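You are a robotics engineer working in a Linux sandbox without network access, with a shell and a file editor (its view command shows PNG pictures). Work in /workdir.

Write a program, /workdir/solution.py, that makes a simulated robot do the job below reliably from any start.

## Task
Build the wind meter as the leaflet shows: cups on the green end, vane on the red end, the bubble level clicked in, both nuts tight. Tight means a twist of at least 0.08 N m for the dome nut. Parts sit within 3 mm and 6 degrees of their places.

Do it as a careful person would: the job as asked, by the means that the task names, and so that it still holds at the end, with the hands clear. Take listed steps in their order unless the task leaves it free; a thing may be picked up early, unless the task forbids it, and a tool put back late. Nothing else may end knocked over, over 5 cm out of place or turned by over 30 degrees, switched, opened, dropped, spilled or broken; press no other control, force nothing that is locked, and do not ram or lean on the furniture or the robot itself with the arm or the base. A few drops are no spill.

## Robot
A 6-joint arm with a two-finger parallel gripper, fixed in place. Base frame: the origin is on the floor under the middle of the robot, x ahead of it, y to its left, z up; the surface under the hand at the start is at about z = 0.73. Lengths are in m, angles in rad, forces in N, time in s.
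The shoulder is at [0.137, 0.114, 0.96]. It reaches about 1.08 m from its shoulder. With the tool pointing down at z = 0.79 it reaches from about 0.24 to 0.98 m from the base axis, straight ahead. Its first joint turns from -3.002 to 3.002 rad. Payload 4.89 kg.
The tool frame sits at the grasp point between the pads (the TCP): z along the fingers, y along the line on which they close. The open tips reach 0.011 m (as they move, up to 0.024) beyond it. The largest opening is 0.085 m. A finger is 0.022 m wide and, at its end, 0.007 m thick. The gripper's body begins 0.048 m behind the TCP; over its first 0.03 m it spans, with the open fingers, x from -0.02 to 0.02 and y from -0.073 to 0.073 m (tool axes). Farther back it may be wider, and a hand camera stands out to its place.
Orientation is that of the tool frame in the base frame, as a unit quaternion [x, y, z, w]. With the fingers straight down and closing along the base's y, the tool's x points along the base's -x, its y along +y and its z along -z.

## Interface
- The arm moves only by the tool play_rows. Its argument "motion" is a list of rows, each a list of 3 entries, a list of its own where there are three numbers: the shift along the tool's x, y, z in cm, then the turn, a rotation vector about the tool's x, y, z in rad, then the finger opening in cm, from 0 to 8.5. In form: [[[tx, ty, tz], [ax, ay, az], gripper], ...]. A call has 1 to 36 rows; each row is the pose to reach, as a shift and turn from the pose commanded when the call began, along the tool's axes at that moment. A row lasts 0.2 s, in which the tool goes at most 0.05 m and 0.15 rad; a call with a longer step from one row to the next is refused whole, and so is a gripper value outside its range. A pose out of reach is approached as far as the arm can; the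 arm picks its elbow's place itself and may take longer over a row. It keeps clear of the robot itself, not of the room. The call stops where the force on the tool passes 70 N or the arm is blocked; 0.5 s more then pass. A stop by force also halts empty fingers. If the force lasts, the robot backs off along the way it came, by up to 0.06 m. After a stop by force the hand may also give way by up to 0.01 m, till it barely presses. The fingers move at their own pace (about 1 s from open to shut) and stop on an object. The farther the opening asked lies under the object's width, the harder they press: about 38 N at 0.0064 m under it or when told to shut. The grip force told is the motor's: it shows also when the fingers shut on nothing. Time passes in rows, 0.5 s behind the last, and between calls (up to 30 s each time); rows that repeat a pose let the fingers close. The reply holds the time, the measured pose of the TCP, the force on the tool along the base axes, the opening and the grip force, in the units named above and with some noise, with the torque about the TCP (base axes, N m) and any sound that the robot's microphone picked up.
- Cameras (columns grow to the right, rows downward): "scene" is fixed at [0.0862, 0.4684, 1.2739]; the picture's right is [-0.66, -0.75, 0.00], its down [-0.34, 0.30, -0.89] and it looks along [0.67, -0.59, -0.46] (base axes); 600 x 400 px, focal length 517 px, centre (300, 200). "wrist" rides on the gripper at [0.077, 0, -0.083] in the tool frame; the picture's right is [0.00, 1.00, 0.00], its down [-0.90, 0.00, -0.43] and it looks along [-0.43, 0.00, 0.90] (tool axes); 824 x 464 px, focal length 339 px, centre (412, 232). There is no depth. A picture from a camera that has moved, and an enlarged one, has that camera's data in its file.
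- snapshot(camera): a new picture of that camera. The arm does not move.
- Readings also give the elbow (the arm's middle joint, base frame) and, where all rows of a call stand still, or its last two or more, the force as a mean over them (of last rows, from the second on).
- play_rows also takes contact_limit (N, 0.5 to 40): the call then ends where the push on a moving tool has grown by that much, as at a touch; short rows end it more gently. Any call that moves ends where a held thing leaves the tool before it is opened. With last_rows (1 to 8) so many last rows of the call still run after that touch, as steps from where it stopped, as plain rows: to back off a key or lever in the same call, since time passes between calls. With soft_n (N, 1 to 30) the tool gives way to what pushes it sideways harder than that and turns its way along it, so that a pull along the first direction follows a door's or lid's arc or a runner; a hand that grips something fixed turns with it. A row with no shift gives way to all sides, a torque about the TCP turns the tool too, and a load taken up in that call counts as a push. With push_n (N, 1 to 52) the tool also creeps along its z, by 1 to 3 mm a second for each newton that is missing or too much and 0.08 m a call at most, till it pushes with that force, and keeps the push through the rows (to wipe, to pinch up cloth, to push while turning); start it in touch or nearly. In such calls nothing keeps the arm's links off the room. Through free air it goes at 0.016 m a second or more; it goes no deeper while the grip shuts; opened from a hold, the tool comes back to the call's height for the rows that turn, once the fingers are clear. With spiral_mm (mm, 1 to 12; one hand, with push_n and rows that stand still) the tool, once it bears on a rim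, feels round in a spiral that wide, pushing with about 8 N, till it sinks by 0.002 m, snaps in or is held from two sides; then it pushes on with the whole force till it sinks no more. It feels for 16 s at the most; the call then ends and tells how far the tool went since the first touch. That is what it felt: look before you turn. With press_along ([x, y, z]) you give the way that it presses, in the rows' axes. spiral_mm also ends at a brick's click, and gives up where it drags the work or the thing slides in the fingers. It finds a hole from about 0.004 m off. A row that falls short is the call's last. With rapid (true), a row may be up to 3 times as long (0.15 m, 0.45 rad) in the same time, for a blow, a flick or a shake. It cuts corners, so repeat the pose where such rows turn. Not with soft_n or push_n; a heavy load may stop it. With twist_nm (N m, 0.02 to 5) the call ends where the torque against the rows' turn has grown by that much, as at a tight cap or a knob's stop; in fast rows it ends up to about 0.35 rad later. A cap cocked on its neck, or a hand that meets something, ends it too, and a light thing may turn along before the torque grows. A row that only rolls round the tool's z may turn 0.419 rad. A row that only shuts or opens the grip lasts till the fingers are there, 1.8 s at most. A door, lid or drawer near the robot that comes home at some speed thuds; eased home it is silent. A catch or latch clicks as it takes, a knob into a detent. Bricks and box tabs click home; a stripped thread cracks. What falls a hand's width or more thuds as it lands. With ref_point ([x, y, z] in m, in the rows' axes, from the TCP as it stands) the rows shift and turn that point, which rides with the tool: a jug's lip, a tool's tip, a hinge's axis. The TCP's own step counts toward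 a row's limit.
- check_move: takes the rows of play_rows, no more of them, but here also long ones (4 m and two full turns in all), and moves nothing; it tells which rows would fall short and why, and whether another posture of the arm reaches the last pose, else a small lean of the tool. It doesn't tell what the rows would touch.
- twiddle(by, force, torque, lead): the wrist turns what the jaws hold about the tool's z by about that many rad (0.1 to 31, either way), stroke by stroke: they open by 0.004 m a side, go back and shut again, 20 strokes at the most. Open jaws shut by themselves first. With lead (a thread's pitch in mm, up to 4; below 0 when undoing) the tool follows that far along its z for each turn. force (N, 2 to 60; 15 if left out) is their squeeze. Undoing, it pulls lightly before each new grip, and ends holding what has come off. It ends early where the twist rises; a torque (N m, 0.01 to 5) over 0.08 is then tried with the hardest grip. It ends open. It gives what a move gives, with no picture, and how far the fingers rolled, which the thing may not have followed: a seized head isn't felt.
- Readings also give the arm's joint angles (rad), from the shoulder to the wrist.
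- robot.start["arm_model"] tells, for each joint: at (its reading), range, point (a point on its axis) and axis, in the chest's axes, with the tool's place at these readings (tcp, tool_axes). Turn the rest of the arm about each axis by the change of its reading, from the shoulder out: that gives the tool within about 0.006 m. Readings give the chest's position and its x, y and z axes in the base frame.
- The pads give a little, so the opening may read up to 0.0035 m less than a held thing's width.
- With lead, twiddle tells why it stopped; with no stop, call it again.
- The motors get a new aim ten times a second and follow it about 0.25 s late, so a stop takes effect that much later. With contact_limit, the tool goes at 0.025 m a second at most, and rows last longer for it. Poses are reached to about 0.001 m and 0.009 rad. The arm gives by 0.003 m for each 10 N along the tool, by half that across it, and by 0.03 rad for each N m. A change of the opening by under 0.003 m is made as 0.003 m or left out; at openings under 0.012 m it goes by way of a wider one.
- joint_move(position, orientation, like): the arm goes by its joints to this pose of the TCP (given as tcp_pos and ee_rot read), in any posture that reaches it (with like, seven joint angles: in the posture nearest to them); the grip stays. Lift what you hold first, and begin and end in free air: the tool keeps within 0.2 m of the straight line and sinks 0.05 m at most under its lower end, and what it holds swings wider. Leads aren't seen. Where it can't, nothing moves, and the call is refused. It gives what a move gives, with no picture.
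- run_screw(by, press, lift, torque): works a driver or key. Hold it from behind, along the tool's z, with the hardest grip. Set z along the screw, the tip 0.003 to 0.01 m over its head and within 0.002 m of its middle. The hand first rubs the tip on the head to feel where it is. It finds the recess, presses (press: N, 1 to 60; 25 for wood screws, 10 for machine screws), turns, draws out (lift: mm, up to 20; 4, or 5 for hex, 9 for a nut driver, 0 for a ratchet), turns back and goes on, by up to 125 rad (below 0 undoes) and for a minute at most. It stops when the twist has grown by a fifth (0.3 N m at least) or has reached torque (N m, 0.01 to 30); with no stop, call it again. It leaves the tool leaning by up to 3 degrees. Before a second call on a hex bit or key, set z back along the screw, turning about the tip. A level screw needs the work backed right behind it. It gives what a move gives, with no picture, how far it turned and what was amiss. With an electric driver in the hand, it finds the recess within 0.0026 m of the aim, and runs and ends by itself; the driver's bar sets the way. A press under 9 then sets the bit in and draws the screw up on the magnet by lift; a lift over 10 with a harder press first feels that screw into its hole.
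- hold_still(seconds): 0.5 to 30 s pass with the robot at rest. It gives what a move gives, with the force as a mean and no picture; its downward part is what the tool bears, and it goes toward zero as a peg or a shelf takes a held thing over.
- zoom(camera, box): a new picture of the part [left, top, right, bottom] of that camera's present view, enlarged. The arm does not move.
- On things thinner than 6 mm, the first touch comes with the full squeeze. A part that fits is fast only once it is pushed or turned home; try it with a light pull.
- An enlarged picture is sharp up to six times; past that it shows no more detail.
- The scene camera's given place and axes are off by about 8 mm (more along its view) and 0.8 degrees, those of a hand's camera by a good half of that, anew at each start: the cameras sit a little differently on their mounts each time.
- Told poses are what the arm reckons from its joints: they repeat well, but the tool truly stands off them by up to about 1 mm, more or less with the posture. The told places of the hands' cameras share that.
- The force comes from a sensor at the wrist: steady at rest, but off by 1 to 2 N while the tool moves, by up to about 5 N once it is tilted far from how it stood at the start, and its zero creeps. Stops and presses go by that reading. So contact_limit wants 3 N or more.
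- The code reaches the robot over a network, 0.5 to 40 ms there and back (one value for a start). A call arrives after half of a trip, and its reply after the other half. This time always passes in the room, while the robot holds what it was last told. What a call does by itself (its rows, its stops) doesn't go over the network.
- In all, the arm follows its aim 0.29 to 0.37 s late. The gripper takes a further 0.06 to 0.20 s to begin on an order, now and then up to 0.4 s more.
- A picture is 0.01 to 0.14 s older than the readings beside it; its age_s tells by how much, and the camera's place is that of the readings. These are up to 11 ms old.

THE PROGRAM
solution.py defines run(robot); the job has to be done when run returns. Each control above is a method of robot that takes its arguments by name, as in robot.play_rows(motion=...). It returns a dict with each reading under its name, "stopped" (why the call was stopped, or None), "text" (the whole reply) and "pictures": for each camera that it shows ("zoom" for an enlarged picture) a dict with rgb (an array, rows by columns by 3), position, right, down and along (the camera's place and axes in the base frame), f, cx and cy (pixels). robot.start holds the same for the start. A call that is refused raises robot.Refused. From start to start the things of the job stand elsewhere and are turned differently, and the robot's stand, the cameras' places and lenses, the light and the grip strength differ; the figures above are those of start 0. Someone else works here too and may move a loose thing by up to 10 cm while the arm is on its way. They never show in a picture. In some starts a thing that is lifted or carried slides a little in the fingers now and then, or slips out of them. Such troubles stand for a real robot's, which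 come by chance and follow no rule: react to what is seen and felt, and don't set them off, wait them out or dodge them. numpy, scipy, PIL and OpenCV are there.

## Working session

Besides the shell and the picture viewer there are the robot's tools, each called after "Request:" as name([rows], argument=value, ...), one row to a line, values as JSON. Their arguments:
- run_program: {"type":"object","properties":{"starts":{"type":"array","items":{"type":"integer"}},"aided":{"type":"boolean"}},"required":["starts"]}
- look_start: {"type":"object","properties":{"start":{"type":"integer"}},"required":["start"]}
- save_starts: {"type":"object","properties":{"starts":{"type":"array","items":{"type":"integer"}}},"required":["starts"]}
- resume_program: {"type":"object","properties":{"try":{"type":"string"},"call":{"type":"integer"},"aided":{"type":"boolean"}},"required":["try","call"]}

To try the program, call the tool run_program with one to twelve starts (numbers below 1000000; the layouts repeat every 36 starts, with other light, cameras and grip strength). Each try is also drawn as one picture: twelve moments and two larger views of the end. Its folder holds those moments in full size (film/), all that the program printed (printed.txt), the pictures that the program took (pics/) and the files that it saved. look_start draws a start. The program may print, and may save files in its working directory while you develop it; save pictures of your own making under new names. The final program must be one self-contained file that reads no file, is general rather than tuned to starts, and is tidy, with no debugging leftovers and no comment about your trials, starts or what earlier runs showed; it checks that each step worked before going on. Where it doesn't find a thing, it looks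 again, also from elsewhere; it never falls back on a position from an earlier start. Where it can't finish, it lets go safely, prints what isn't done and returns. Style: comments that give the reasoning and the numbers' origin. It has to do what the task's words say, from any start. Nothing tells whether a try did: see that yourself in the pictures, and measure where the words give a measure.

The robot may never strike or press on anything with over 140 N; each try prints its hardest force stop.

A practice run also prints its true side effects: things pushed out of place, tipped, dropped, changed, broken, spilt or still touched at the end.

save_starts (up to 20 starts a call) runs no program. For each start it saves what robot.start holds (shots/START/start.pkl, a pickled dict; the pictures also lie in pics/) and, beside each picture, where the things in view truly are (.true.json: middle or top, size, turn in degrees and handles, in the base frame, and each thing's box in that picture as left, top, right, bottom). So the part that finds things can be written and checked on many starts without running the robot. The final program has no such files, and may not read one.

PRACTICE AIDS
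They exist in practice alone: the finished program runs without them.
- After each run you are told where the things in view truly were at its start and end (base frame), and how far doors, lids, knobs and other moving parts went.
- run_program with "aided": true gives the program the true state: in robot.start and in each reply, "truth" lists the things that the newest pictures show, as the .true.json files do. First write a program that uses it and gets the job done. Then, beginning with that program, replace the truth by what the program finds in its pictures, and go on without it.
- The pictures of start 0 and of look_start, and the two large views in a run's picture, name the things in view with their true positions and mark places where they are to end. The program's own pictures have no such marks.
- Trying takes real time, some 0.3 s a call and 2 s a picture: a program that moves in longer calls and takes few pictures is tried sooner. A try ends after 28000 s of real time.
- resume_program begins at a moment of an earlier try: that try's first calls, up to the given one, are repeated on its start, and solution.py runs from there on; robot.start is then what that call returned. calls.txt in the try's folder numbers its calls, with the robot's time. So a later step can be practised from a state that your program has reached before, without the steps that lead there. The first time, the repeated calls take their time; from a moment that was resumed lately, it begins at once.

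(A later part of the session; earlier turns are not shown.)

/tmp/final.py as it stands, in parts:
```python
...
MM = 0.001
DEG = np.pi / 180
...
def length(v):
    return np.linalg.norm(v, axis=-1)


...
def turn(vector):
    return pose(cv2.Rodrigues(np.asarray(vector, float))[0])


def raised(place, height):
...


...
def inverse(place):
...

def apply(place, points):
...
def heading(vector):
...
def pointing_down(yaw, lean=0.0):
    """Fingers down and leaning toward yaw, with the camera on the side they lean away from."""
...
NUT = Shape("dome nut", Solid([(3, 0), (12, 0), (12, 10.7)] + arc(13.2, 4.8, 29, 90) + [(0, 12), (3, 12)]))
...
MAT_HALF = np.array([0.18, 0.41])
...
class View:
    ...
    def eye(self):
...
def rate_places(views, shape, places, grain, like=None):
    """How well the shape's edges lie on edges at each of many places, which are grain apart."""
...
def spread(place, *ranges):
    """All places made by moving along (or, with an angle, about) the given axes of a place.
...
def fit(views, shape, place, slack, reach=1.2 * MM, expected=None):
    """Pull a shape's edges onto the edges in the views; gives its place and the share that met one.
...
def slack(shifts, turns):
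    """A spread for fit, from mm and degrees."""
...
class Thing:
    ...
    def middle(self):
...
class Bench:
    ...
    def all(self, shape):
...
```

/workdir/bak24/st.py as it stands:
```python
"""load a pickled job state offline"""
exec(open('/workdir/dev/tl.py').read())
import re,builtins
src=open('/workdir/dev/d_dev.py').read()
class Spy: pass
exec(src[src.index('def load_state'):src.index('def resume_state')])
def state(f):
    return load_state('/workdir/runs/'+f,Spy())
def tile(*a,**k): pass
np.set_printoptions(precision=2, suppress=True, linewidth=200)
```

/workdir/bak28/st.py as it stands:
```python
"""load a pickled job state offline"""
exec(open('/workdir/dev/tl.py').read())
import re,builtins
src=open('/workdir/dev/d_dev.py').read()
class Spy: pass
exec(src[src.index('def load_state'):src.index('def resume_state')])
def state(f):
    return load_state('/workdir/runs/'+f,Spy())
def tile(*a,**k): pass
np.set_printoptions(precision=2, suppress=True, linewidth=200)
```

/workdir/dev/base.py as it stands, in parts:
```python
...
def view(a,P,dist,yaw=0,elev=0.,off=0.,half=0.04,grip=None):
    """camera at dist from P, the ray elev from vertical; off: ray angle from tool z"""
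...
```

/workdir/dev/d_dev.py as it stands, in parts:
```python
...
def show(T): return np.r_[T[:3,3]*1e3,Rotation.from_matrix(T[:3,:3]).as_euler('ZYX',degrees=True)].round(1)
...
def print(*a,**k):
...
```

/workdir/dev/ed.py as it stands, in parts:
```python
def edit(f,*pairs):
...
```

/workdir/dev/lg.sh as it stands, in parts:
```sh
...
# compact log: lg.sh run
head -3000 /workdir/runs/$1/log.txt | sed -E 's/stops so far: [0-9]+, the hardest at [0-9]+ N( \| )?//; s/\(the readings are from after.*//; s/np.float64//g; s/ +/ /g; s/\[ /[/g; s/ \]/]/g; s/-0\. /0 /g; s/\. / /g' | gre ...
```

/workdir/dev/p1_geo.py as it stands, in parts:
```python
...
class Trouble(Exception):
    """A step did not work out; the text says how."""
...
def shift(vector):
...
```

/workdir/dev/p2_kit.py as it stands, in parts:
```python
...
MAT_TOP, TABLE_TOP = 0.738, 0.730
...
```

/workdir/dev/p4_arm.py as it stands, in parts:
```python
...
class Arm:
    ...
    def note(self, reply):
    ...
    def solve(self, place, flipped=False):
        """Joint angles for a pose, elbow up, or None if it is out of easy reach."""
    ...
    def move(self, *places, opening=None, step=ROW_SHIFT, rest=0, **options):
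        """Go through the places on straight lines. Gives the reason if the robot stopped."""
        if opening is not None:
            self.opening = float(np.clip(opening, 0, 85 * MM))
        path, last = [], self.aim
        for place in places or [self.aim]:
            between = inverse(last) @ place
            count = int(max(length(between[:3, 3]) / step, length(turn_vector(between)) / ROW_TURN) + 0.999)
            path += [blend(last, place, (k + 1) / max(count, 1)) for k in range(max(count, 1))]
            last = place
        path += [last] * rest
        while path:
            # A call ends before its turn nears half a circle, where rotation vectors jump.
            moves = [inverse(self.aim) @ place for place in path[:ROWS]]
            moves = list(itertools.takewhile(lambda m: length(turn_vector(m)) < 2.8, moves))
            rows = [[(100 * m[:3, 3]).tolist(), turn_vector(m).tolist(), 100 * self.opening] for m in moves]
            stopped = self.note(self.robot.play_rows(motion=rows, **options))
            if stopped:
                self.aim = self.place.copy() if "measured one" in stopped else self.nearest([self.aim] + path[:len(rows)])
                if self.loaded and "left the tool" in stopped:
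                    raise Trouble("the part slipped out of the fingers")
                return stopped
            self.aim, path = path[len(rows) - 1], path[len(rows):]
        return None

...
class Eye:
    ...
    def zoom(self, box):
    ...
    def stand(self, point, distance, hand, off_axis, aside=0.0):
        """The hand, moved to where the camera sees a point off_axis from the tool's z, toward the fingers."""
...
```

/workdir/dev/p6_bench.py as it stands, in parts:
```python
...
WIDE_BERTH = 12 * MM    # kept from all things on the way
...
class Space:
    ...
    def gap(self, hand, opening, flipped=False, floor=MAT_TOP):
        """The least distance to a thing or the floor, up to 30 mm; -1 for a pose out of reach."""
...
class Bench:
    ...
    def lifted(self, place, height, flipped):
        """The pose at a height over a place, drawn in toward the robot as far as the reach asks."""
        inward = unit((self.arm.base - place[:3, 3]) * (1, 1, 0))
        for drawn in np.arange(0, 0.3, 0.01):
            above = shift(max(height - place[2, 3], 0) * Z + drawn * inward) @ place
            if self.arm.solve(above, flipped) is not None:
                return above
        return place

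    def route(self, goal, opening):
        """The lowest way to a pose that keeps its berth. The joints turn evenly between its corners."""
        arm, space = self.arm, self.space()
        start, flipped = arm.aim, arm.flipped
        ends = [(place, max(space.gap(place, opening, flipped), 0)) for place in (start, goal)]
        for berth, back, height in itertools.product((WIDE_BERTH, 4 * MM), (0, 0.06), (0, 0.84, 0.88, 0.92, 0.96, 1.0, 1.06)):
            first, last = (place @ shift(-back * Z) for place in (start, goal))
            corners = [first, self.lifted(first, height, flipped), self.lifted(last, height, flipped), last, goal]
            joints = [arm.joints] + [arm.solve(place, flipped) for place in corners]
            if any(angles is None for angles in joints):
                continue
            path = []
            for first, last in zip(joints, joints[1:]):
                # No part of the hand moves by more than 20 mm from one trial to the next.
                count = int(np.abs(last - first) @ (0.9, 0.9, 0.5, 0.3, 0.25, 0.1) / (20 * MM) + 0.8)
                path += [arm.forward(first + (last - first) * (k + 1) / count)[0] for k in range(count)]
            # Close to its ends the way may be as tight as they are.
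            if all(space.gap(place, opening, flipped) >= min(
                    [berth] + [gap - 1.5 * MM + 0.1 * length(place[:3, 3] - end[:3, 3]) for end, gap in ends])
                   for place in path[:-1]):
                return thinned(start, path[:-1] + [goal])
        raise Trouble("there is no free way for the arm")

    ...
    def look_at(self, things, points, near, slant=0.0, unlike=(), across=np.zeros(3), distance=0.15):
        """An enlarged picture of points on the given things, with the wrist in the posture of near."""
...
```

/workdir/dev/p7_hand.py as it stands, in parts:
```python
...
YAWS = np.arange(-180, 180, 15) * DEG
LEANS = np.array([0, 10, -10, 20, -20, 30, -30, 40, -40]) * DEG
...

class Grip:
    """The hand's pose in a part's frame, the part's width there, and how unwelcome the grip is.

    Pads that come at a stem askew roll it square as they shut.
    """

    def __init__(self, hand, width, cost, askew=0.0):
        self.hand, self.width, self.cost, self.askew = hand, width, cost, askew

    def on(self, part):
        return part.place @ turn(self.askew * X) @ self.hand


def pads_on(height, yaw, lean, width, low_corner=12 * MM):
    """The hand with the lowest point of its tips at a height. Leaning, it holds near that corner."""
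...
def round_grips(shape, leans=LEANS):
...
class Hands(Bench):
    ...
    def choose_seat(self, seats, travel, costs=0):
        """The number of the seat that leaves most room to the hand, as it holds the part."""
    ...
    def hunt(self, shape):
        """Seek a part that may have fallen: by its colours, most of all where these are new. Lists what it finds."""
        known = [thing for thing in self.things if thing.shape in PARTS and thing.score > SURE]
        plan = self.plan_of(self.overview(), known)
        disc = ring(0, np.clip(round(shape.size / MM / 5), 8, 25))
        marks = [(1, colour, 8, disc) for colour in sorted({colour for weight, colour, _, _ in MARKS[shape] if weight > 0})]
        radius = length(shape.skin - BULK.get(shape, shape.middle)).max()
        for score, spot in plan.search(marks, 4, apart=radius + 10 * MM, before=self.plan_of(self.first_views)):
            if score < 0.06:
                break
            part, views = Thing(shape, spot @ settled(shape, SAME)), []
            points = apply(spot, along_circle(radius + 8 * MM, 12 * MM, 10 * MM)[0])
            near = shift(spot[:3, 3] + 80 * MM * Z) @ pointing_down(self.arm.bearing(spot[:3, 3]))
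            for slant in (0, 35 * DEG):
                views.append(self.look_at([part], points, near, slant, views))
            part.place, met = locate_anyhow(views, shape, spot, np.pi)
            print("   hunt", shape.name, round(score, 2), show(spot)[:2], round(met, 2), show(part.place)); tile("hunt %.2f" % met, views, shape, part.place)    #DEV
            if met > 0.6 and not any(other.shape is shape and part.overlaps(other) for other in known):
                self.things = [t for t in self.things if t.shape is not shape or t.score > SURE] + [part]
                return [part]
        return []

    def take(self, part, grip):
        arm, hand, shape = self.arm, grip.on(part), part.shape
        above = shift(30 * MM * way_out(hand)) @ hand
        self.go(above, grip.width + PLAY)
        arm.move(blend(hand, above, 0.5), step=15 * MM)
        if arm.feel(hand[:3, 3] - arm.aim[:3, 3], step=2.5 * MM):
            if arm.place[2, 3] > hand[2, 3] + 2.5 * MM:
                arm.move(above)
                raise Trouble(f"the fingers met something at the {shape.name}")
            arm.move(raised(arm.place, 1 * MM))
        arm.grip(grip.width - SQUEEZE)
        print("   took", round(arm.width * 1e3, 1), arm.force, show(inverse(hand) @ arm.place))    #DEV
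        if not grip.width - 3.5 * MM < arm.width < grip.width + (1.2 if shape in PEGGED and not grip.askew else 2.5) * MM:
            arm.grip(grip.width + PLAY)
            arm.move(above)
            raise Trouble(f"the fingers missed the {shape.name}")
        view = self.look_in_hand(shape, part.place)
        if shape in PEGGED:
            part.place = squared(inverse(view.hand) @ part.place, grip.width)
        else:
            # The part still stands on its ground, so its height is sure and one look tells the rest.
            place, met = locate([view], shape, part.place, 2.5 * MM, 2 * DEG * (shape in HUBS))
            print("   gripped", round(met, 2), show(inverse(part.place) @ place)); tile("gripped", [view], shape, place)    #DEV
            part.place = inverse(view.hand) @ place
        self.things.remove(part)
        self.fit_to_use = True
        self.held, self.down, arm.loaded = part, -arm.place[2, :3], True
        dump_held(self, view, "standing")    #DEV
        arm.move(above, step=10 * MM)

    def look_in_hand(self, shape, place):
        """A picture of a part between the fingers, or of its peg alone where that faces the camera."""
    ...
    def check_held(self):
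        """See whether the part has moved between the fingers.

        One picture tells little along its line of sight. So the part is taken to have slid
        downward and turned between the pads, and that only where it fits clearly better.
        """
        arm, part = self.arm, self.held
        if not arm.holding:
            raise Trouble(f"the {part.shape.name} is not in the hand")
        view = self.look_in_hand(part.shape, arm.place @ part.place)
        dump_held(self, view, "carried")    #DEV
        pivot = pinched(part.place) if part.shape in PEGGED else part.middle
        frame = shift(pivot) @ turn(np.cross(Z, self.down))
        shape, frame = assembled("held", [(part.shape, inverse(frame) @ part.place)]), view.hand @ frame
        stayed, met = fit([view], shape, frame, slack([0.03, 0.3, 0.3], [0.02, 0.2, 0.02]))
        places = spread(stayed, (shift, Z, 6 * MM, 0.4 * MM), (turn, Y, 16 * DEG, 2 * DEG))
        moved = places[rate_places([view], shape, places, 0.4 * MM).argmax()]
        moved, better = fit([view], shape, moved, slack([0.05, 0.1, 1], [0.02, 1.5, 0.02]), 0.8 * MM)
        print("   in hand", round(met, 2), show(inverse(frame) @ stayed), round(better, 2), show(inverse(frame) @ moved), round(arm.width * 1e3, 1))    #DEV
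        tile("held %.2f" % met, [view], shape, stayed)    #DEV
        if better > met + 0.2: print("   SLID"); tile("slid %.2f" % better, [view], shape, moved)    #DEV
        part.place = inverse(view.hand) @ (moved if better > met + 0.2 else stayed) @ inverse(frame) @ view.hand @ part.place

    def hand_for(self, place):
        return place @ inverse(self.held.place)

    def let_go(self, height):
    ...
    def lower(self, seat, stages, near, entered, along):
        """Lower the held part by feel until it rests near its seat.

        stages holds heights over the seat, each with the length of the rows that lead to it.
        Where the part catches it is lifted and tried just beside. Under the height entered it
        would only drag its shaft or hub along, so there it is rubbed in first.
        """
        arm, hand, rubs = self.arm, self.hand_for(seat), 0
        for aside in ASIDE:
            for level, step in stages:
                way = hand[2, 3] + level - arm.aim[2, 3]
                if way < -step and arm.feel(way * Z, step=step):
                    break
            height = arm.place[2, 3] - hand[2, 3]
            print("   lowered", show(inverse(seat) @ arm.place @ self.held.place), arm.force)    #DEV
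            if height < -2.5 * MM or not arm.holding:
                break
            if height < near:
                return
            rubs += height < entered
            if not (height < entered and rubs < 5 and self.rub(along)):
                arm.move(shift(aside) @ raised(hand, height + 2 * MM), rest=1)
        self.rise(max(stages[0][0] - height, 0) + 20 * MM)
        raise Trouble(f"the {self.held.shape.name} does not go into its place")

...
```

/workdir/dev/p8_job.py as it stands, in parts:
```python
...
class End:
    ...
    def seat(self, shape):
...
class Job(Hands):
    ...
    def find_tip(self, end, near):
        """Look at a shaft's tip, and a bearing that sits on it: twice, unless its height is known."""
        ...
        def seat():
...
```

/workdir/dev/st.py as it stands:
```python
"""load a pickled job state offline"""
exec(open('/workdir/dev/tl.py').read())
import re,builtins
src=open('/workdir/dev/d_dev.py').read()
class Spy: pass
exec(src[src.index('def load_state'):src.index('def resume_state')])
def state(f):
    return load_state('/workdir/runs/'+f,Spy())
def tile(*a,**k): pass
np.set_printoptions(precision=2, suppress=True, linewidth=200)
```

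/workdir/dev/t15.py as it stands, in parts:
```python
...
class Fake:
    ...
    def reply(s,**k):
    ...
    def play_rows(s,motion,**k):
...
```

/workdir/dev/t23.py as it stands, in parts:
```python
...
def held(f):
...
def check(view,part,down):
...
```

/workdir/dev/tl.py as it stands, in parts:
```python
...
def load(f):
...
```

View /tmp/m.png

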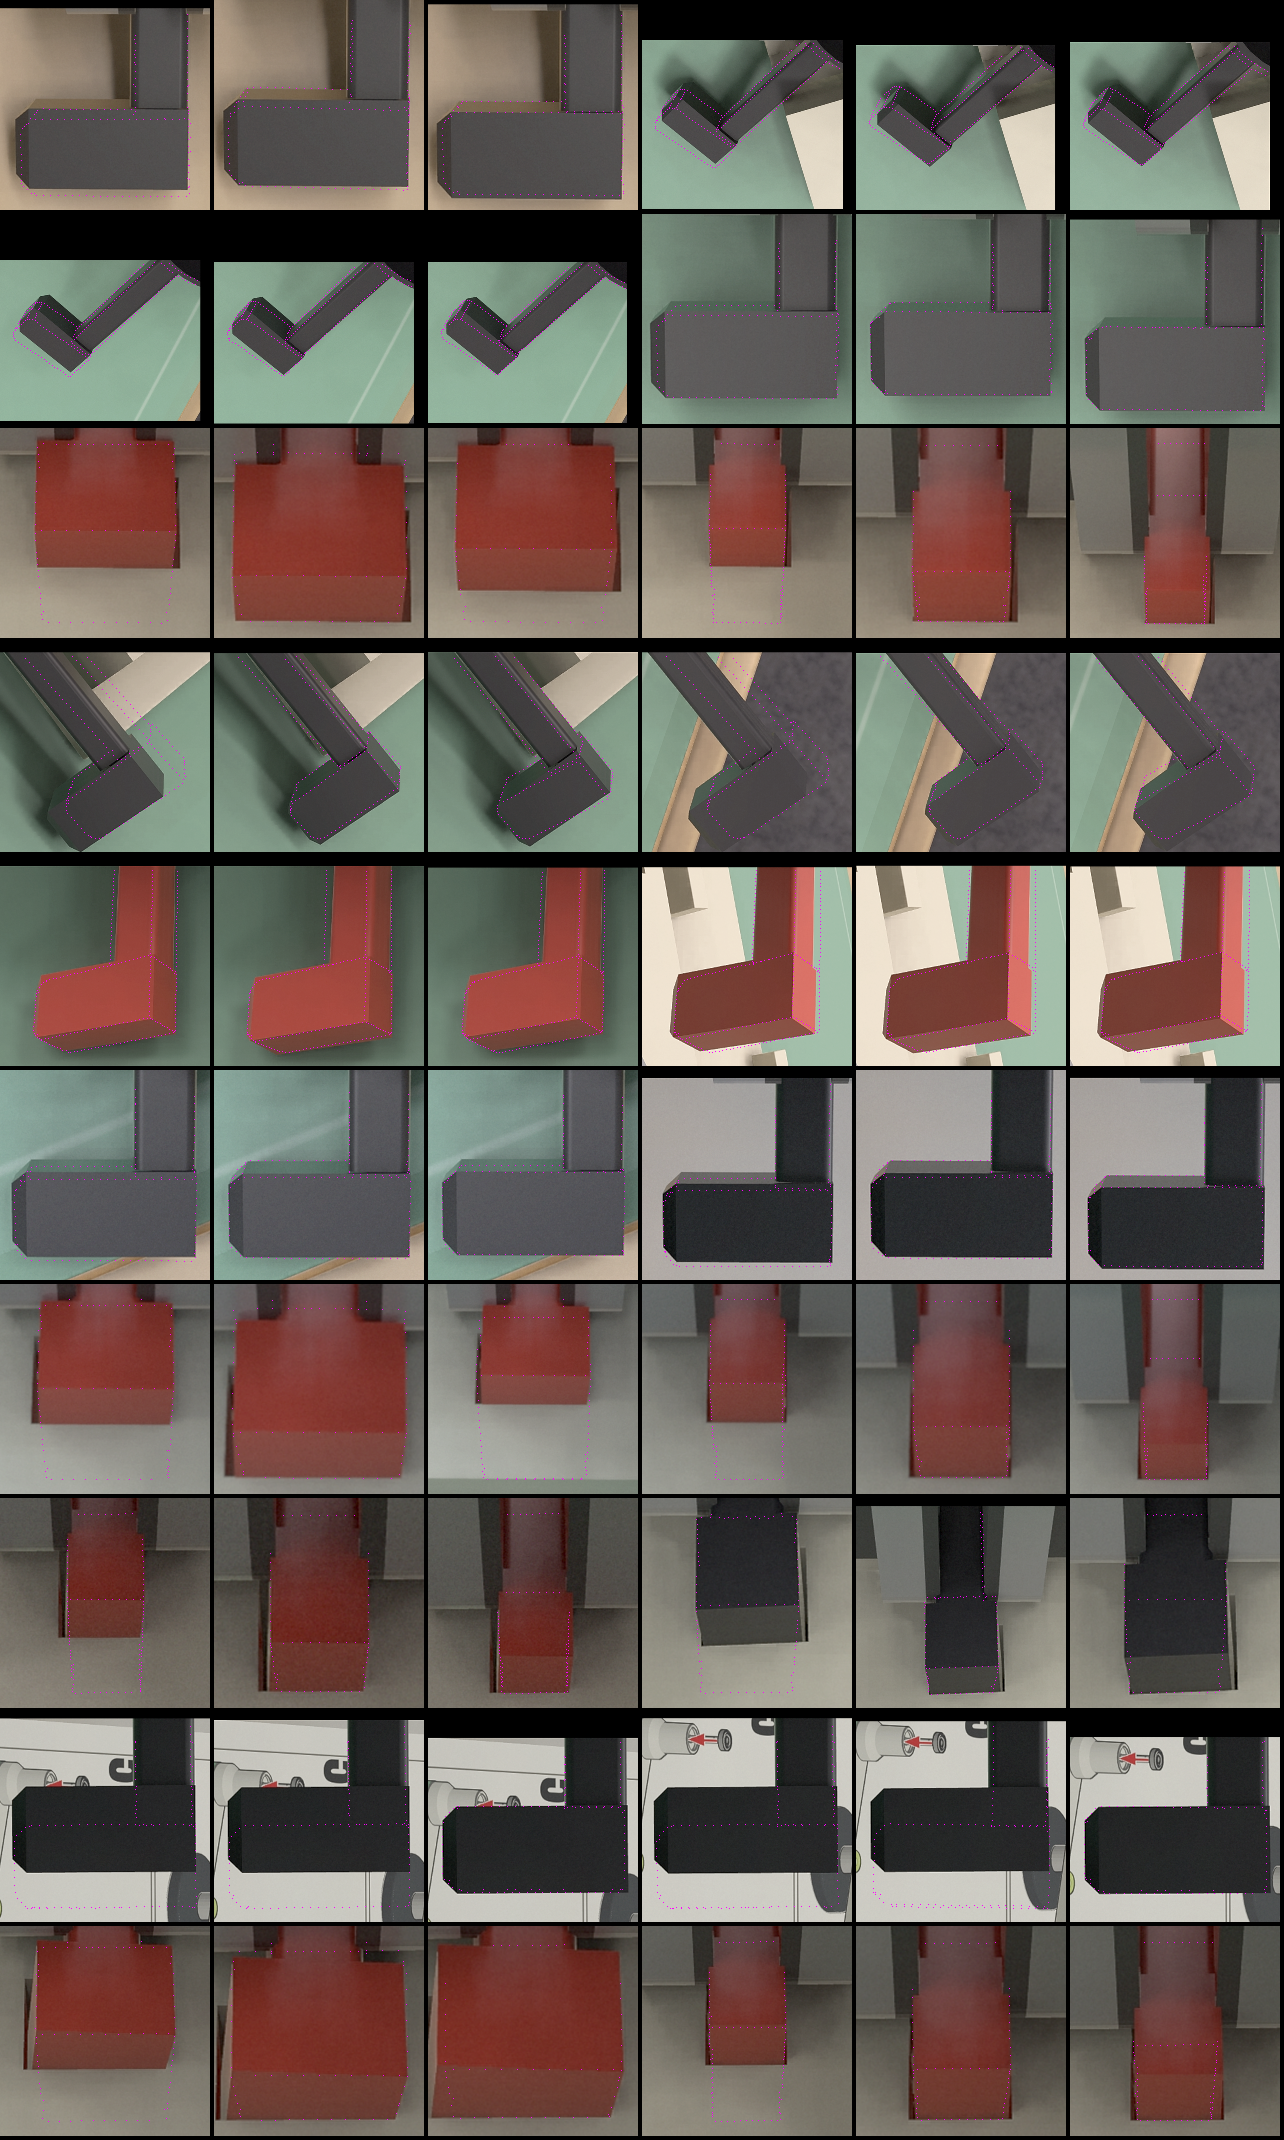

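```bash
cd /workdir/dev; cat > t24.py <<'E'
__name__='x'
exec(open('/workdir/dev/t23.py').read())
n=0
for f in sorted(glob.glob('/workdir/runs/02[789]*/held_*.pkl')+glob.glob('/workdir/runs/030*/held_*.pkl')):
    v,part,down,kind=held(f)
    if kind!='carried': continue
    shape,frame,out=check(v,part,down); n+=1
    if max(out[1][1],out[2][1])>out[0][1]+.13:
        print(f[14:],part.shape.name,*['%.2f %s |'%(m,show(inverse(frame)@T)[[0,2,4]].round(1)) for T,m in out])
print(n)
E
python t24.py
```

```text
027_start8/held_0239.pkl vane hub 0.56 [ 0.  -0.1 -0. ] | 0.68 [-0.1 -0.7 -2.2] | 0.71 [-0.4 -0.1 -2.2] |
028_start6/held_0402.pkl cup hub 0.46 [ 0.   1.9 -0.2] | 0.52 [ 0.1  1.9 -0.2] | 0.63 [0.3 1.8 0.3] |
028_start6/held_0457.pkl wind cup 0.48 [0.  0.1 0. ] | 0.70 [-0.   3.9 -1.8] | 0.64 [ 1.1  0.1 -5.4] |
028_start6/held_0531.pkl wind cup 0.49 [0.  0.1 0. ] | 0.55 [-0.  -2.3 -5.7] | 0.78 [-0.8  0.1  3. ] |
028_start6/held_0554.pkl wind cup 0.38 [-0.   0.3 -0.2] | 0.51 [-0.   1.8 -0.8] | 0.50 [ 0.4  0.3 -2.5] |
028_start6/held_0587.pkl wind cup 0.51 [ 0. -0.  0.] | 0.93 [ 0.  -0.8  6.9] | 0.84 [ 0.  -0.   6.8] |
028_start8/held_0410.pkl cup hub 0.51 [-0.   0.3 -0.1] | 0.69 [-0.  -0.1 -2.3] | 0.67 [-0.2  0.3 -2.3] |
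028_start8/held_0513.pkl wind cup 0.11 [-0.   0.1 -0.1] | 0.37 [-0.   4.4 -0.6] | 0.40 [ 1.4  0.1 -8.2] |
028_start8/held_0547.pkl wind cup 0.74 [-0.  -1.1 -0.1] | 0.96 [-0.  -1.8 -1.2] | 0.85 [-0.4 -1.1  0.2] |
029_start1/held_0538.pkl wind cup 0.45 [ 0.  -0.1  0. ] | 0.78 [-0.1 -2.7 -3.3] | 0.79 [-0.7 -0.1  0.3] |
029_start16/held_0097.pkl speed sensor 0.34 [0. 0. 0.] | 0.67 [0.  0.5 3.5] | 0.73 [ 1.7 -0.   3.6] |
029_start16/held_0555.pkl vane tail 0.72 [-0.  -1.   0.2] | 0.76 [-0.   0.7  4.2] | 0.86 [ 0.8 -1.   3.6] |
029_start16/held_0649.pkl dome nut 0.76 [-0.  -0.1 -0. ] | 0.80 [ -0.   1. -10.] | 0.91 [-0.2 -0.1  2.9] |
029_start4/held_0091.pkl speed sensor 0.76 [ 0.   0.5 -0.2] | 0.93 [ 0.   0.2 -2.2] | 0.87 [-0.5  0.5 -3.1] |
030_start4/held_0499.pkl wind cup 0.75 [-0.  -0.7  0. ] | 0.93 [-0.1 -1.1  1.7] | 0.78 [-0.2 -0.6  2.2] |
030_start7/held_0227.pkl vane hub 0.47 [-0.  -0.1  0. ] | 0.59 [-0.  -0.9 -2.6] | 0.65 [-0.4 -0.1 -2.2] |
030_start9/held_0479.pkl wind cup 0.25 [ 0. -0. -0.] | 0.31 [ 0.  -0.6 -1.1] | 0.70 [-3.8 -0.   1.1] |
030_start9/held_0536.pkl wind cup 0.21 [ 0.  0. -0.] | 0.24 [0.  1.2 2.6] | 0.73 [-3.7  0.   1.2] |
186
```

```bash
cd /workdir/dev; cat > t25.py <<'E'
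exec(open('/workdir/dev/st.py').read())
job=state('030_start9/state_734.pkl'); arm=job.arm
print('mat',show(job.mat),MAT_HALF,'base',arm.base)
nut=min(job.all(NUT),key=lambda t:length(t.middle[:2]-(.236,-.546)))
print('nut in mat',apply(inverse(job.mat),nut.middle), 'green',apply(inverse(job.mat),job.green.tip))
hand=nut.place@pads_on(2.5*MM,135*DEG,0,24*MM); 
for g in round_grips(NUT,LEANS[:1]):
    if abs(show(g.hand)[3]-135)<1: hand=g.on(nut)
job.things.remove(nut); nut.place=inverse(hand)@nut.place; job.held=nut
arm.aim=arm.place=raised(hand,.03); arm.joints=arm.solve(arm.aim); arm.width=.023; arm.opening=.017
def mv(*p,**k):
    for q in p: print(apply(inverse(job.mat),(q@nut.place)[:3,3])*1e3, show(q)[3:])
    raise SystemExit
arm.move=mv
end=job.green; seat=end.seat(NUT); travel=end.top-end.heights[NUT]
turned=turn(YAWS[job.choose_seat([seat@turn(y*Z) for y in YAWS],travel)]*Z)
try: job.find_tip(end,job.hand_for(raised(seat@turned,travel+.02)))
except SystemExit: pass
# overview stands
job.held=None
yaw=heading(job.mat[:3,0])
for slant in (0,20*DEG,-12*DEG):
  for forward, sideways in ((-0.1, -0.28), (-0.1, 0), (-0.1, 0.28), (0.11, 0.28), (0.11, 0), (0.11, -0.28)):
    point = apply(job.mat, (forward, sideways, 0))
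    stands = (job.eye.stand(point, 0.38, pointing_down(yaw, lean), 12 * DEG) for lean in slant + np.arange(0, 45, 4) * DEG)
    h = next((hand for hand in stands if arm.solve(hand) is not None), None)
    print(round(slant,2),show(h),arm.solve(h),round(length((h[:3,3]-.0*h[:3,2]-arm.base)[:2]),3),round(length((h[:3,3]-arm.hand_length*h[:3,2]-arm.base)[:2]),3))
E
python t25.py; cd ../runs/030_start9; sed -n '590,602p;815,826p' calls.txt | tr '\n' ';'; python - <<'E'
import json,glob
for f in sorted(glob.glob('pics/*zoom.json')):
    n=int(f[5:].split('_')[0])
    if 592<n<612 or 812<n<832: print(n,json.load(open(f))['position'],json.load(open(f))['along'])
E
```

```text
mat [ 360.35 -619.19  738.    -45.74    0.      0.  ] [0.18 0.41] base [0.06 0.   0.96]
nut in mat [-0.14 -0.04  0.01] green [0.02 0.12 0.14]
[-135.83  -40.04   73.24] [  89.26    0.   -180.  ]
[-136.07  -39.84  117.78] [  89.26    0.   -180.  ]
[-138.93  -37.45  155.55] [  89.26    0.   -180.  ]
[-97.39 -27.36 160.2 ] [  94.2    0.  -180. ]
[-56.36 -12.57 163.45] [  99.14    0.   -180.  ]
[-16.4    6.9  165.34] [ 104.08    0.   -180.  ]
[ 17.79  28.05 165.89] [ 108.47    0.   -180.  ]
[ 50.32  52.71 165.41] [ 112.87    0.   -180.  ]
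[ 80.84  80.73 163.92] [ 117.26    0.   -180.  ]
[ 98.73  99.86 162.49] [120.   0. 180.]
0 [  88.8  -741.52 1026.95  134.26    0.    180.  ] [-1.71  0.6   1.08  1.68  1.57 -0.92] 0.742 0.742
0 [ 289.31 -546.08 1026.95  134.26    0.    180.  ] [-1.4   0.24  1.6   1.84  1.57 -0.6 ] 0.592 0.592
0 [ 489.82 -350.65 1026.95  134.26    0.    180.  ] [-0.93  0.15  1.71  1.86  1.57 -0.13] 0.555 0.555
0 [ 636.4  -501.04 1026.95  134.26    0.    180.  ] [-0.89  0.66  0.98  1.64  1.57 -0.09] 0.764 0.764
0 [ 435.88 -696.47 1026.95  134.26    0.    180.  ] [-1.25  0.74  0.84  1.58  1.57 -0.45] 0.791 0.791
0 [ 207.32 -863.12 1023.87  134.26    8.    180.  ] [-1.58  0.97  0.47  1.54  1.47 -0.78] 0.876 0.848
0.35 [  19.9  -670.83 1008.86  134.26   20.    180.  ] [-1.95  0.33  1.6   2.08  1.25 -1.13] 0.672 0.619
0.35 [ 220.41 -475.39 1008.86  134.26   20.    180.  ] [-1.65 -0.1   2.12  2.25  1.31 -0.82] 0.502 0.429
0.35 [ 420.93 -279.96 1008.86  134.26   20.    180.  ] [-1.   -0.23  2.25  2.37  1.5  -0.19] 0.457 0.375
0.35 [ 567.5  -430.35 1008.86  134.26   20.    180.  ] [-0.92  0.28  1.73  2.35  1.53 -0.12] 0.665 0.583
0.35 [ 366.99 -625.78 1008.86  134.26   20.    180.  ] [-1.38  0.35  1.61  2.26  1.38 -0.55] 0.697 0.619
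0.35 [ 166.47 -821.21 1008.86  134.26   20.    180.  ] [-1.68  0.69  1.08  1.99  1.3  -0.85] 0.828 0.764
-0.21 [ 130.76 -784.57 1021.04  134.26  -12.    180.  ] [-1.61  0.88  0.58  1.32  1.72 -0.8 ] 0.788 0.827
-0.21 [ 331.27 -589.13 1021.04  134.26  -12.    180.  ] [-1.31  0.48  1.24  1.54  1.67 -0.5 ] 0.649 0.696
-0.21 [ 531.79 -393.7  1021.04  134.26  -12.    180.  ] [-0.91  0.41  1.35  1.55  1.59 -0.11] 0.614 0.664
-0.21 [ 664.48 -529.85 1024.41  134.26   -8.    180.  ] [-0.88  0.93  0.48  1.27  1.58 -0.08] 0.804 0.837
-0.21 [ 449.96 -710.91 1026.38  134.26   -4.    180.  ] [-1.23  0.88  0.59  1.4   1.6  -0.43] 0.811 0.827
-0.21 [ 207.32 -863.12 1023.87  134.26    8.    180.  ] [-1.58  0.97  0.47  1.54  1.47 -0.78] 0.876 0.848
590 1029.4 s play_rows;591 1030.5 s play_rows;592 1031.4 s play_rows;593 1035.7 s play_rows;594 1037.5 s joint_move;595 1043.3 s play_rows;596 1044.2 s play_rows;597 1045.1 s play_rows;598 1046.0 s play_rows;599 1046.0 s zoom;600 1047.0 s play_rows;601 1049.5 s play_rows;602 1053.2 s play_rows;815 1639.2 s zoom;816 1641.8 s play_rows;817 1641.8 s zoom;818 1644.4 s play_rows;819 1644.4 s zoom;820 1648.0 s play_rows;821 1648.9 s play_rows;822 1649.8 s play_rows;823 1649.8 s zoom;824 1652.8 s play_rows;825 1654.1 s play_rows;826 1654.1 s zoom;813 [0.3071, -0.333, 0.8699] [0.198, -0.619, -0.7601]
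818 [0.3134, -0.3411, 0.8468] [0.1096, -0.4154, -0.903]
821 [0.4619, -0.5532, 1.0098] [0.2197, -0.3666, -0.9041]
823 [0.4224, -0.4876, 0.9974] [0.2193, -0.3663, -0.9043]
```

```bash
cd /workdir/runs; grep -H -i -E "^Trouble" 02[4-9]*/log.txt 030*/log.txt | sed 's/\/log.txt//' | awk -F: '{k=$1": "$3; c[k]++} END{for(k in c) print k, c[k]}' | sort; cat ../dev/e8.py | head -60
```

```text
025_start8:  the wind cup is not where it was 5
026_start6:  the ball bearing is not where it was 3
026_start6:  there is no free way for the arm 3
026_start8:  there is no free way for the arm 6
027_start6:  a hub binds on the shaft 1
027_start6:  the ball bearing did not stay on its shaft 1
027_start6:  the speed sensor is not where it was 1
027_start6:  the vane hub is not in sight 4
027_start8:  a hub binds on the shaft 1
027_start8:  the ball bearing did not stay on its shaft 1
027_start8:  the vane hub is not in sight 4
028_start6:  the dome nut is not in sight 6
028_start6:  the wind cup does not go into its place 3
029_start16:  the fingers missed the speed sensor 1
029_start1:  the tall housing is not where it was 1
029_start4:  the bubble level is not where it was 1
029_start4:  the tip of a shaft is not where it was 6
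029_start7:  the bubble level does not click in 1
029_start7:  the bubble level is not in sight 5
030_start7:  the ball bearing did not stay on its shaft 1
030_start7:  the ball bearing is not where it was 4
030_start7:  the part slipped out of the fingers 1
030_start9:  the part slipped out of the fingers 2
030_start9:  the wind cup does not go into its place 2
030_start9:  there is no place to look at the dome nut from 6

def drop(job,shape,height,tilt):
    part=job.loose_parts(shape)[0]; job.inspect(part); spot=job.free_spots(part)[0]
    seats=[(shift(spot+height*MM*Z)@turn(yaw*Z)@turn(tilt*DEG*Y)@shift(-shape.middle),0) for yaw in YAWS[::2]]
    choice=job.choose_grip(part,stem_grips(shape) if shape in PEGGED else round_grips(shape),seats,10*MM)
    if not choice: print('no drop',shape.name); return
    job.take(part,choice[0]); job.go(job.hand_for(seats[choice[1]][0])); print('DROP',shape.name,show(seats[choice[1]][0]))
    job.astray.append(shape); job.held=None; job.arm.loaded=False; job.arm.grip(job.arm.width+25*MM); job.rise(40*MM); job.survey_again()
def run(robot):
    spy=Spy(robot); job=Job(spy); job.k=0
    steps=job.steps()
    try:
        while job.k<len(steps):
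            print('##',job.k,steps[job.k][0],'call',spy.n,'t',spy.clock,'wall',round(time.monotonic()-T0)); job.arm.told=''; save_state(job)
            job.attempt(*steps[job.k][1:]); job.k+=1
            if job.k==2:
                for a in (DROPS[min(DROPS,key=lambda k:length(job.cross_arm.middle[:2]-k))]):
                    try: drop(job,*a)
                    except Trouble as e: print('drop failed',e)
        print('## done call',spy.n,'t',spy.clock); job.arm.told=''; save_state(job)
        job.look_at([job.cross_arm]+job.fitted,job.cross_arm.points,job.over(job.green),50*DEG,distance=.3)
    except Trouble as e: print('GAVE UP',e); _print('GAVE UP',job.k,e)
    except Cap: _print('CAP'); return
    except Exception: print(traceback.format_exc()); _print('CRASH'); return
    try: job.withdraw()
    except Exception: print(traceback.format_exc())
DROPS={(.49,.525):[(NUT,45,60)],(.835,-.056):[(TAIL,110,0),(POINTER,100,0)],(.768,-.075):[],(.818,-.075):[]}
MAXTROUBLE=12; MAXWALL=4800
```

```bash
cd /workdir/dev; mkdir -p ../bak30 && cp p*.py d_dev.py e7.py ../bak30/; cat ed.py; grep -n "class Trouble" -A4 p*.py; cat > /tmp/e.py <<'E'
import sys; sys.path.insert(0,'/workdir/dev')
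from ed import edit
edit('p4_arm.py',
'''            stopped = self.note(self.robot.play_rows(motion=rows, **options))
            if stopped:
''','''            reply = self.robot.play_rows(motion=rows, **options)
            stopped = self.note(reply)
            if not stopped and "out of reach" in reply["text"]:     # a row that falls short is the last
                self.aim = self.place.copy()
                break
            if stopped:
''')
edit('p6_bench.py',
('''        """The lowest way to a pose that keeps its berth.''','''            joints = [arm.joints] + [arm.solve(place, flipped) for place in corners]'''),
'''        """The lowest way to a pose that keeps its berth. The joints turn evenly between its corners.

        The parts lie near the table's edge, so a held one is led inward before it is raised.
        """
        arm, space = self.arm, self.space()
        start, flipped = arm.aim, arm.flipped
        ends = [(place, max(space.gap(place, opening, flipped), 0)) for place in (start, goal)]
        leads = (0.6, 0.45, 0.3, 0.15, 0) if self.held and start[2, 3] < min(goal[2, 3], MAT_TOP + 0.08) else (0,)
        for berth, back, height, lead in itertools.product((WIDE_BERTH, 4 * MM), (0, 0.06),
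                                                           (0, 0.84, 0.88, 0.92, 0.96, 1.0, 1.06), leads):
            first, last = (place @ shift(-back * Z) for place in (start, goal))
            low = shift(lead * (last - first)[:3, 3] * (1, 1, 0)) @ first
            corners = [first, low, self.lifted(low, height, flipped), self.lifted(last, height, flipped), last, goal]
''')
edit('p7_hand.py',
('''        One picture tells little along its line of sight. So the part''','''        arm, part = self.arm, self.held
        if not arm.holding:'''),
'''        One picture tells little along its line of sight. So the part is taken to have turned
        between the pads and slid either down or along them, and that only where it fits clearly better.
        """
''',
('''        places = spread(stayed, (shift, Z, 6 * MM, 0.4 * MM)''','''        print("   in hand"'''),
'''        slides = []
        for way in (Z, X):
            places = spread(stayed, (shift, way, 6 * MM, 0.4 * MM), (turn, Y, 16 * DEG, 2 * DEG))
            moved = places[rate_places([view], shape, places, 0.4 * MM).argmax()]
            slides.append(fit([view], shape, moved, slack(0.07 + way, [0.02, 1.5, 0.02]), 0.8 * MM))
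        moved, better = max(slides, key=lambda slide: slide[1] - 0.02 * length((slide[0] - stayed)[:3, 3]) / MM)
''',
'''@ inverse(frame) @ view.hand @ part.place
''','''@ inverse(frame) @ view.hand @ part.place
        if max(met, better) < 0.3 and self.fit_to_use:
            self.fit_to_use = False
            raise Misfit(f"the {part.shape.name} has shifted in the hand")
''',
'''        raise Trouble(f"the {self.held.shape.name} does not go into its place")''',
'''        raise Misfit(f"the {self.held.shape.name} does not go into its place")''',
'''            for slant in (0, 35 * DEG):
                views.append(self.look_at([part], points, near, slant, views))
            part.place, met = locate_anyhow''','''            try:
                for slant in (0, 35 * DEG):
                    views.append(self.look_at([part], points, near, slant, views))
            except Trouble:
                continue    # what cannot be looked at cannot be taken either
            part.place, met = locate_anyhow''',
'''    def take(self, part, grip):
''','''    def take(self, part, grip):
        self.arm.move(self.grasp(part, grip), step=10 * MM)

    def grasp(self, part, grip):
        """Shut the fingers on a part. Gives the pose that they came from."""
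''',
'''        arm.move(above, step=10 * MM)

    def look_in_hand''','''        return above

    def look_in_hand''',
'''class Grip:
''','''class Misfit(Trouble):
    """The held part does not go in; nothing else is in doubt."""


class Grip:
''')
E
python /tmp/e.py; grep -n "^X, Y\|^X =\|X, Y, Z" p1_geo.py; sed -n 1,30p p1_geo.py; cat p2_kit.py | sed -n 1,121p
```

```text
def edit(f,*pairs):
    f='/workdir/dev/'+f; s=open(f).read()
    for a,b in zip(pairs[::2],pairs[1::2]):
        if isinstance(a,tuple):
            i=s.index(a[0]); j=len(s) if a[1] is None else s.index(a[1],i+1); s=s[:i]+b+s[j:]
        else:
            assert s.count(a)>=1,(f,a); s=s.replace(a,b)
    open(f,'w').write(s)
p1_geo.py:16:class Trouble(Exception):
p1_geo.py-17-    """A step did not work out; the text says how."""
p1_geo.py-18-
p1_geo.py-19-
p1_geo.py-20-# ----------------------------------------------------------------------------------------
12:X, Y, Z = np.eye(3)
import copy
import itertools

import cv2
import numpy as np
from scipy.optimize import least_squares
from scipy.spatial import cKDTree
from scipy.spatial.transform import Rotation

MM = 0.001
DEG = np.pi / 180
X, Y, Z = np.eye(3)
SAME = np.eye(4)


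class Trouble(Exception):
    """A step did not work out; the text says how."""


# ----------------------------------------------------------------------------------------
# Poses (4 x 4 matrices)
# ----------------------------------------------------------------------------------------

def length(v):
    return np.linalg.norm(v, axis=-1)


def unit(v):
    return v / np.maximum(length(v), 1e-12)[..., None]

# ----------------------------------------------------------------------------------------
# The kit. Sizes are in mm, measured in enlarged pictures of the hand camera. A round part
# has its origin in the middle of its underside. A part with a peg has it where peg and stem
# cross, with x along the stem and the peg down.
# ----------------------------------------------------------------------------------------

BORE = 3.3                  # radius of every bore; the shafts have 3.0
SOCKET_RADIUS = 13.4 * MM   # from a hub's axis to the middle of a socket
HUB_FACE = 16 * MM          # the face with the sockets
BOSS_WIDTH = 15 * MM        # of the boss that stands on that face
STEM_HALF = 3 * MM          # stems are 6 mm square and rest on the hub's face
PEG_WIDTH = 8 * MM          # along the stem
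PEG_DEPTH = 11 * MM         # how far a peg goes into its socket
BOWL = np.array([56, 3, 0]) * MM   # middle of a cup's rim
BOWL_RADIUS = 20 * MM
NOSE_WIDTH = 14 * MM        # of the pointer
HALF_SPAN = 115 * MM        # from the middle of the cross arm to a shaft
BEAM_TOP = 50 * MM
THREAD_PITCH = 1 * MM       # M6


def sensor(name):
    return Shape(name, Solid([(BORE, 0), (13.5, 0), (13.5, 8.5), (BORE, 8.5)], rings=[(13.5, 6.9)]))


def housing(name, top):
    return Shape(name, Solid([(15, 0), (19, 0), (19, 13), (13.5, 21), (13.5, top - 0.8), (12.7, top),
                              (10.3, top), (9.8, top - 0.6), (9.8, top - 3), (BORE, top - 3),
                              (BORE, 12), (15, 12)], rings=[(10.1, top)]))


def hub(name, sockets):
    """Each socket is given by its direction in degrees and its width."""
    mouths = [apply(turn(angle * DEG * Z) @ shift([SOCKET_RADIUS, 0, HUB_FACE]),
                    np.array([(-1, -1, 0), (1, -1, 0), (1, 1, 0), (-1, 1, 0)]) * (8.6, width, 0) * MM / 2)
              for angle, width in sockets]
    return Shape(name, Solid([(BORE, 0), (21, 0), (21, 15.4), (20.4, 16), (7.5, 16), (7.5, 22), (BORE, 22)],
                             rings=[(20.7, 15.7)], squares=mouths))


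def peg(width):
    return Solid([(-2.8, -14.4), (2.8, -14.4), (4, -13.2), (4, 3), (-4, 3), (-4, -13.2)], width)


def shaft(top, place=SAME):
    return Solid([(0, top - 25), (3, top - 25), (3, top - 2), (2, top), (0, top)], place=place)


LEVEL = Shape("bubble level", Solid([(0, 0), (9.9, 0), (9.9, 11.3), (9.2, 12), (0, 12)],
                                    rings=[(3.95, 12), (3.55, 12), (2.3, 12)]))
SPEED_SENSOR = sensor("speed sensor")
DIRECTION_SENSOR = sensor("direction sensor")
TALL_HOUSING = housing("tall housing", 50)
SHORT_HOUSING = housing("short housing", 28)
SEAL_RINGS = [(7.9, 6), (5.05, 6)]
BEARING = Shape("ball bearing", Solid([(BORE, 0), (9.4, 0), (9.4, 5.6), (8.9, 6), (BORE, 6)], rings=SEAL_RINGS))
CUP_HUB = hub("cup hub", [(0, 8.6), (120, 8.6), (240, 8.6)])
VANE_HUB = hub("vane hub", [(0, 6.6), (180, 11.6)])
NUT = Shape("dome nut", Solid([(3, 0), (12, 0), (12, 10.7)] + arc(13.2, 4.8, 29, 90) + [(0, 12), (3, 12)]))
CUP = Shape("wind cup", peg(8), block(4, 37, -2.8, 2.8, 5.6),
            Solid(arc(20, 0, -90, 0) + arc(18.7, 0, 0, -90), place=shift(BOWL) @ turn(-90 * DEG * X)))
TAIL = Shape("vane tail", peg(11), block(4, 50, -3, 3, 6),
             Solid([(35, -3), (60, -11.3), (98, -11.3), (100, -10.3), (100.7, -8.5), (104.3, 46.5), (103.5, 49),
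                    (101, 50.3), (83.5, 50.3), (81.5, 49.5), (35, 3)], 2))
POINTER = Shape("vane pointer", peg(6), block(4, 26, -3, 3, 6),
                Solid([(0, 26), (4.5, 26), (7, 29.3), (7, 42), (4.5, 51.5), (1.5, 57.7), (0, 57.7)],
                      place=turn(90 * DEG * Y)))

HUBS = (CUP_HUB, VANE_HUB)
PEGGED = (CUP, TAIL, POINTER)
BULK = {CUP: BOWL, TAIL: np.array([80, 0, 17]) * MM, POINTER: np.array([36, 0, 0]) * MM}    # bowl, fin and nose
PARTS = [LEVEL, SPEED_SENSOR, DIRECTION_SENSOR, TALL_HOUSING, SHORT_HOUSING, BEARING, BEARING,
         CUP_HUB, VANE_HUB, CUP, CUP, CUP, TAIL, POINTER, NUT, NUT]

# The cross arm has its origin under the middle of its foot and x toward the red end.
GREEN, RED = shift(-HALF_SPAN * X), shift(HALF_SPAN * X)
SEAT = Solid([(10.5, 50), (12.3, 50), (12.3, 53.8), (10.5, 53.8)])
CROSS_ARM = Shape("cross arm", drum(50, 0, 13), drum(13, 13, 36.5), block(-115, 115, 36.5, 50, 28), SEAT,
                  drum(19.1, 33.5, 50.4, GREEN), drum(3, 50.4, 110.6, GREEN), shaft(135.6, GREEN),
                  drum(19.1, 33.5, 50.4, RED), drum(3, 50.4, 88.6, RED), shaft(113.6, RED))
SHAFT_TIP = Shape("shaft", shaft(0))
LEVEL_SEAT = Shape("seat of the level", SEAT)

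# What holds the parts at the start. A rack has its origin on the mat under a socket of its
# rail, with x the way the stems point.
BEARING_STAND = Shape("bearing stand", drum(14.5, 0, 3.5), drum(5.5, 3.5, 11))
CUP_RACK = Shape("cup rack", block(-21, 70, 0, 5, 156), block(-13, 13, 5, 23, 156))
VANE_RACK = Shape("vane rack", block(-21, 78, 0, 5, 110), block(-13, 13, 5, 23, 110))
# An A3 board that leans back by 28 degrees; taking it as steeper errs on the safe side.
LEAFLET = Shape("leaflet", block(0, 3, 0, 305, 425, turn(25 * DEG * Y)), spacing=8 * MM)
FIXTURES = [CROSS_ARM, CUP_RACK, VANE_RACK, LEAFLET]
MAT_TOP, TABLE_TOP = 0.738, 0.730
MAT_HALF = np.array([0.18, 0.41])


# ----------------------------------------------------------------------------------------
# The hand, as boxes in the tool frame
# ----------------------------------------------------------------------------------------

PAD_HALF = 11 * MM


def tip_reach(opening):
    """How far the tips stand beyond the TCP. They swing on 57 mm links, from 24 mm to 11 mm."""
    return 11 * MM + 57 * MM * (np.sqrt(1 - (opening / 2 / (57 * MM) - 0.103) ** 2) - 0.767)


def hand_boxes(opening):
    """Lower and upper corners: pad, pad holder, knuckle and links of each finger, then the rest."""
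    side, tip = opening / 2 / MM, tip_reach(opening) / MM
    finger = [((-11, side, tip - 38), (11, side + 7, tip)),
              ((-8, side + 7, tip - 38), (8, side + 14, tip - 3)),
              ((-14, side, tip - 58), (14, side + 32, tip - 36)),
              ((-20, min(side, 12 + side / 3), -48), (20, min(side + 48, 73), tip - 50))]
    mirrored = [((a[0], -b[1], a[2]), (b[0], -a[1], b[2])) for a, b in finger]
    rest = [((-20, -73, -95), (20, 73, -48)), ((-40, -42, -190), (40, 42, -92)),
            ((-56, -20, -128), (-30, 20, -78)), ((38, -16, -128), (100, 16, -80)),
            ((-65, -65, -305), (65, 65, -180))]
    return np.array(finger + mirrored + rest).transpose(1, 0, 2) * MM
```

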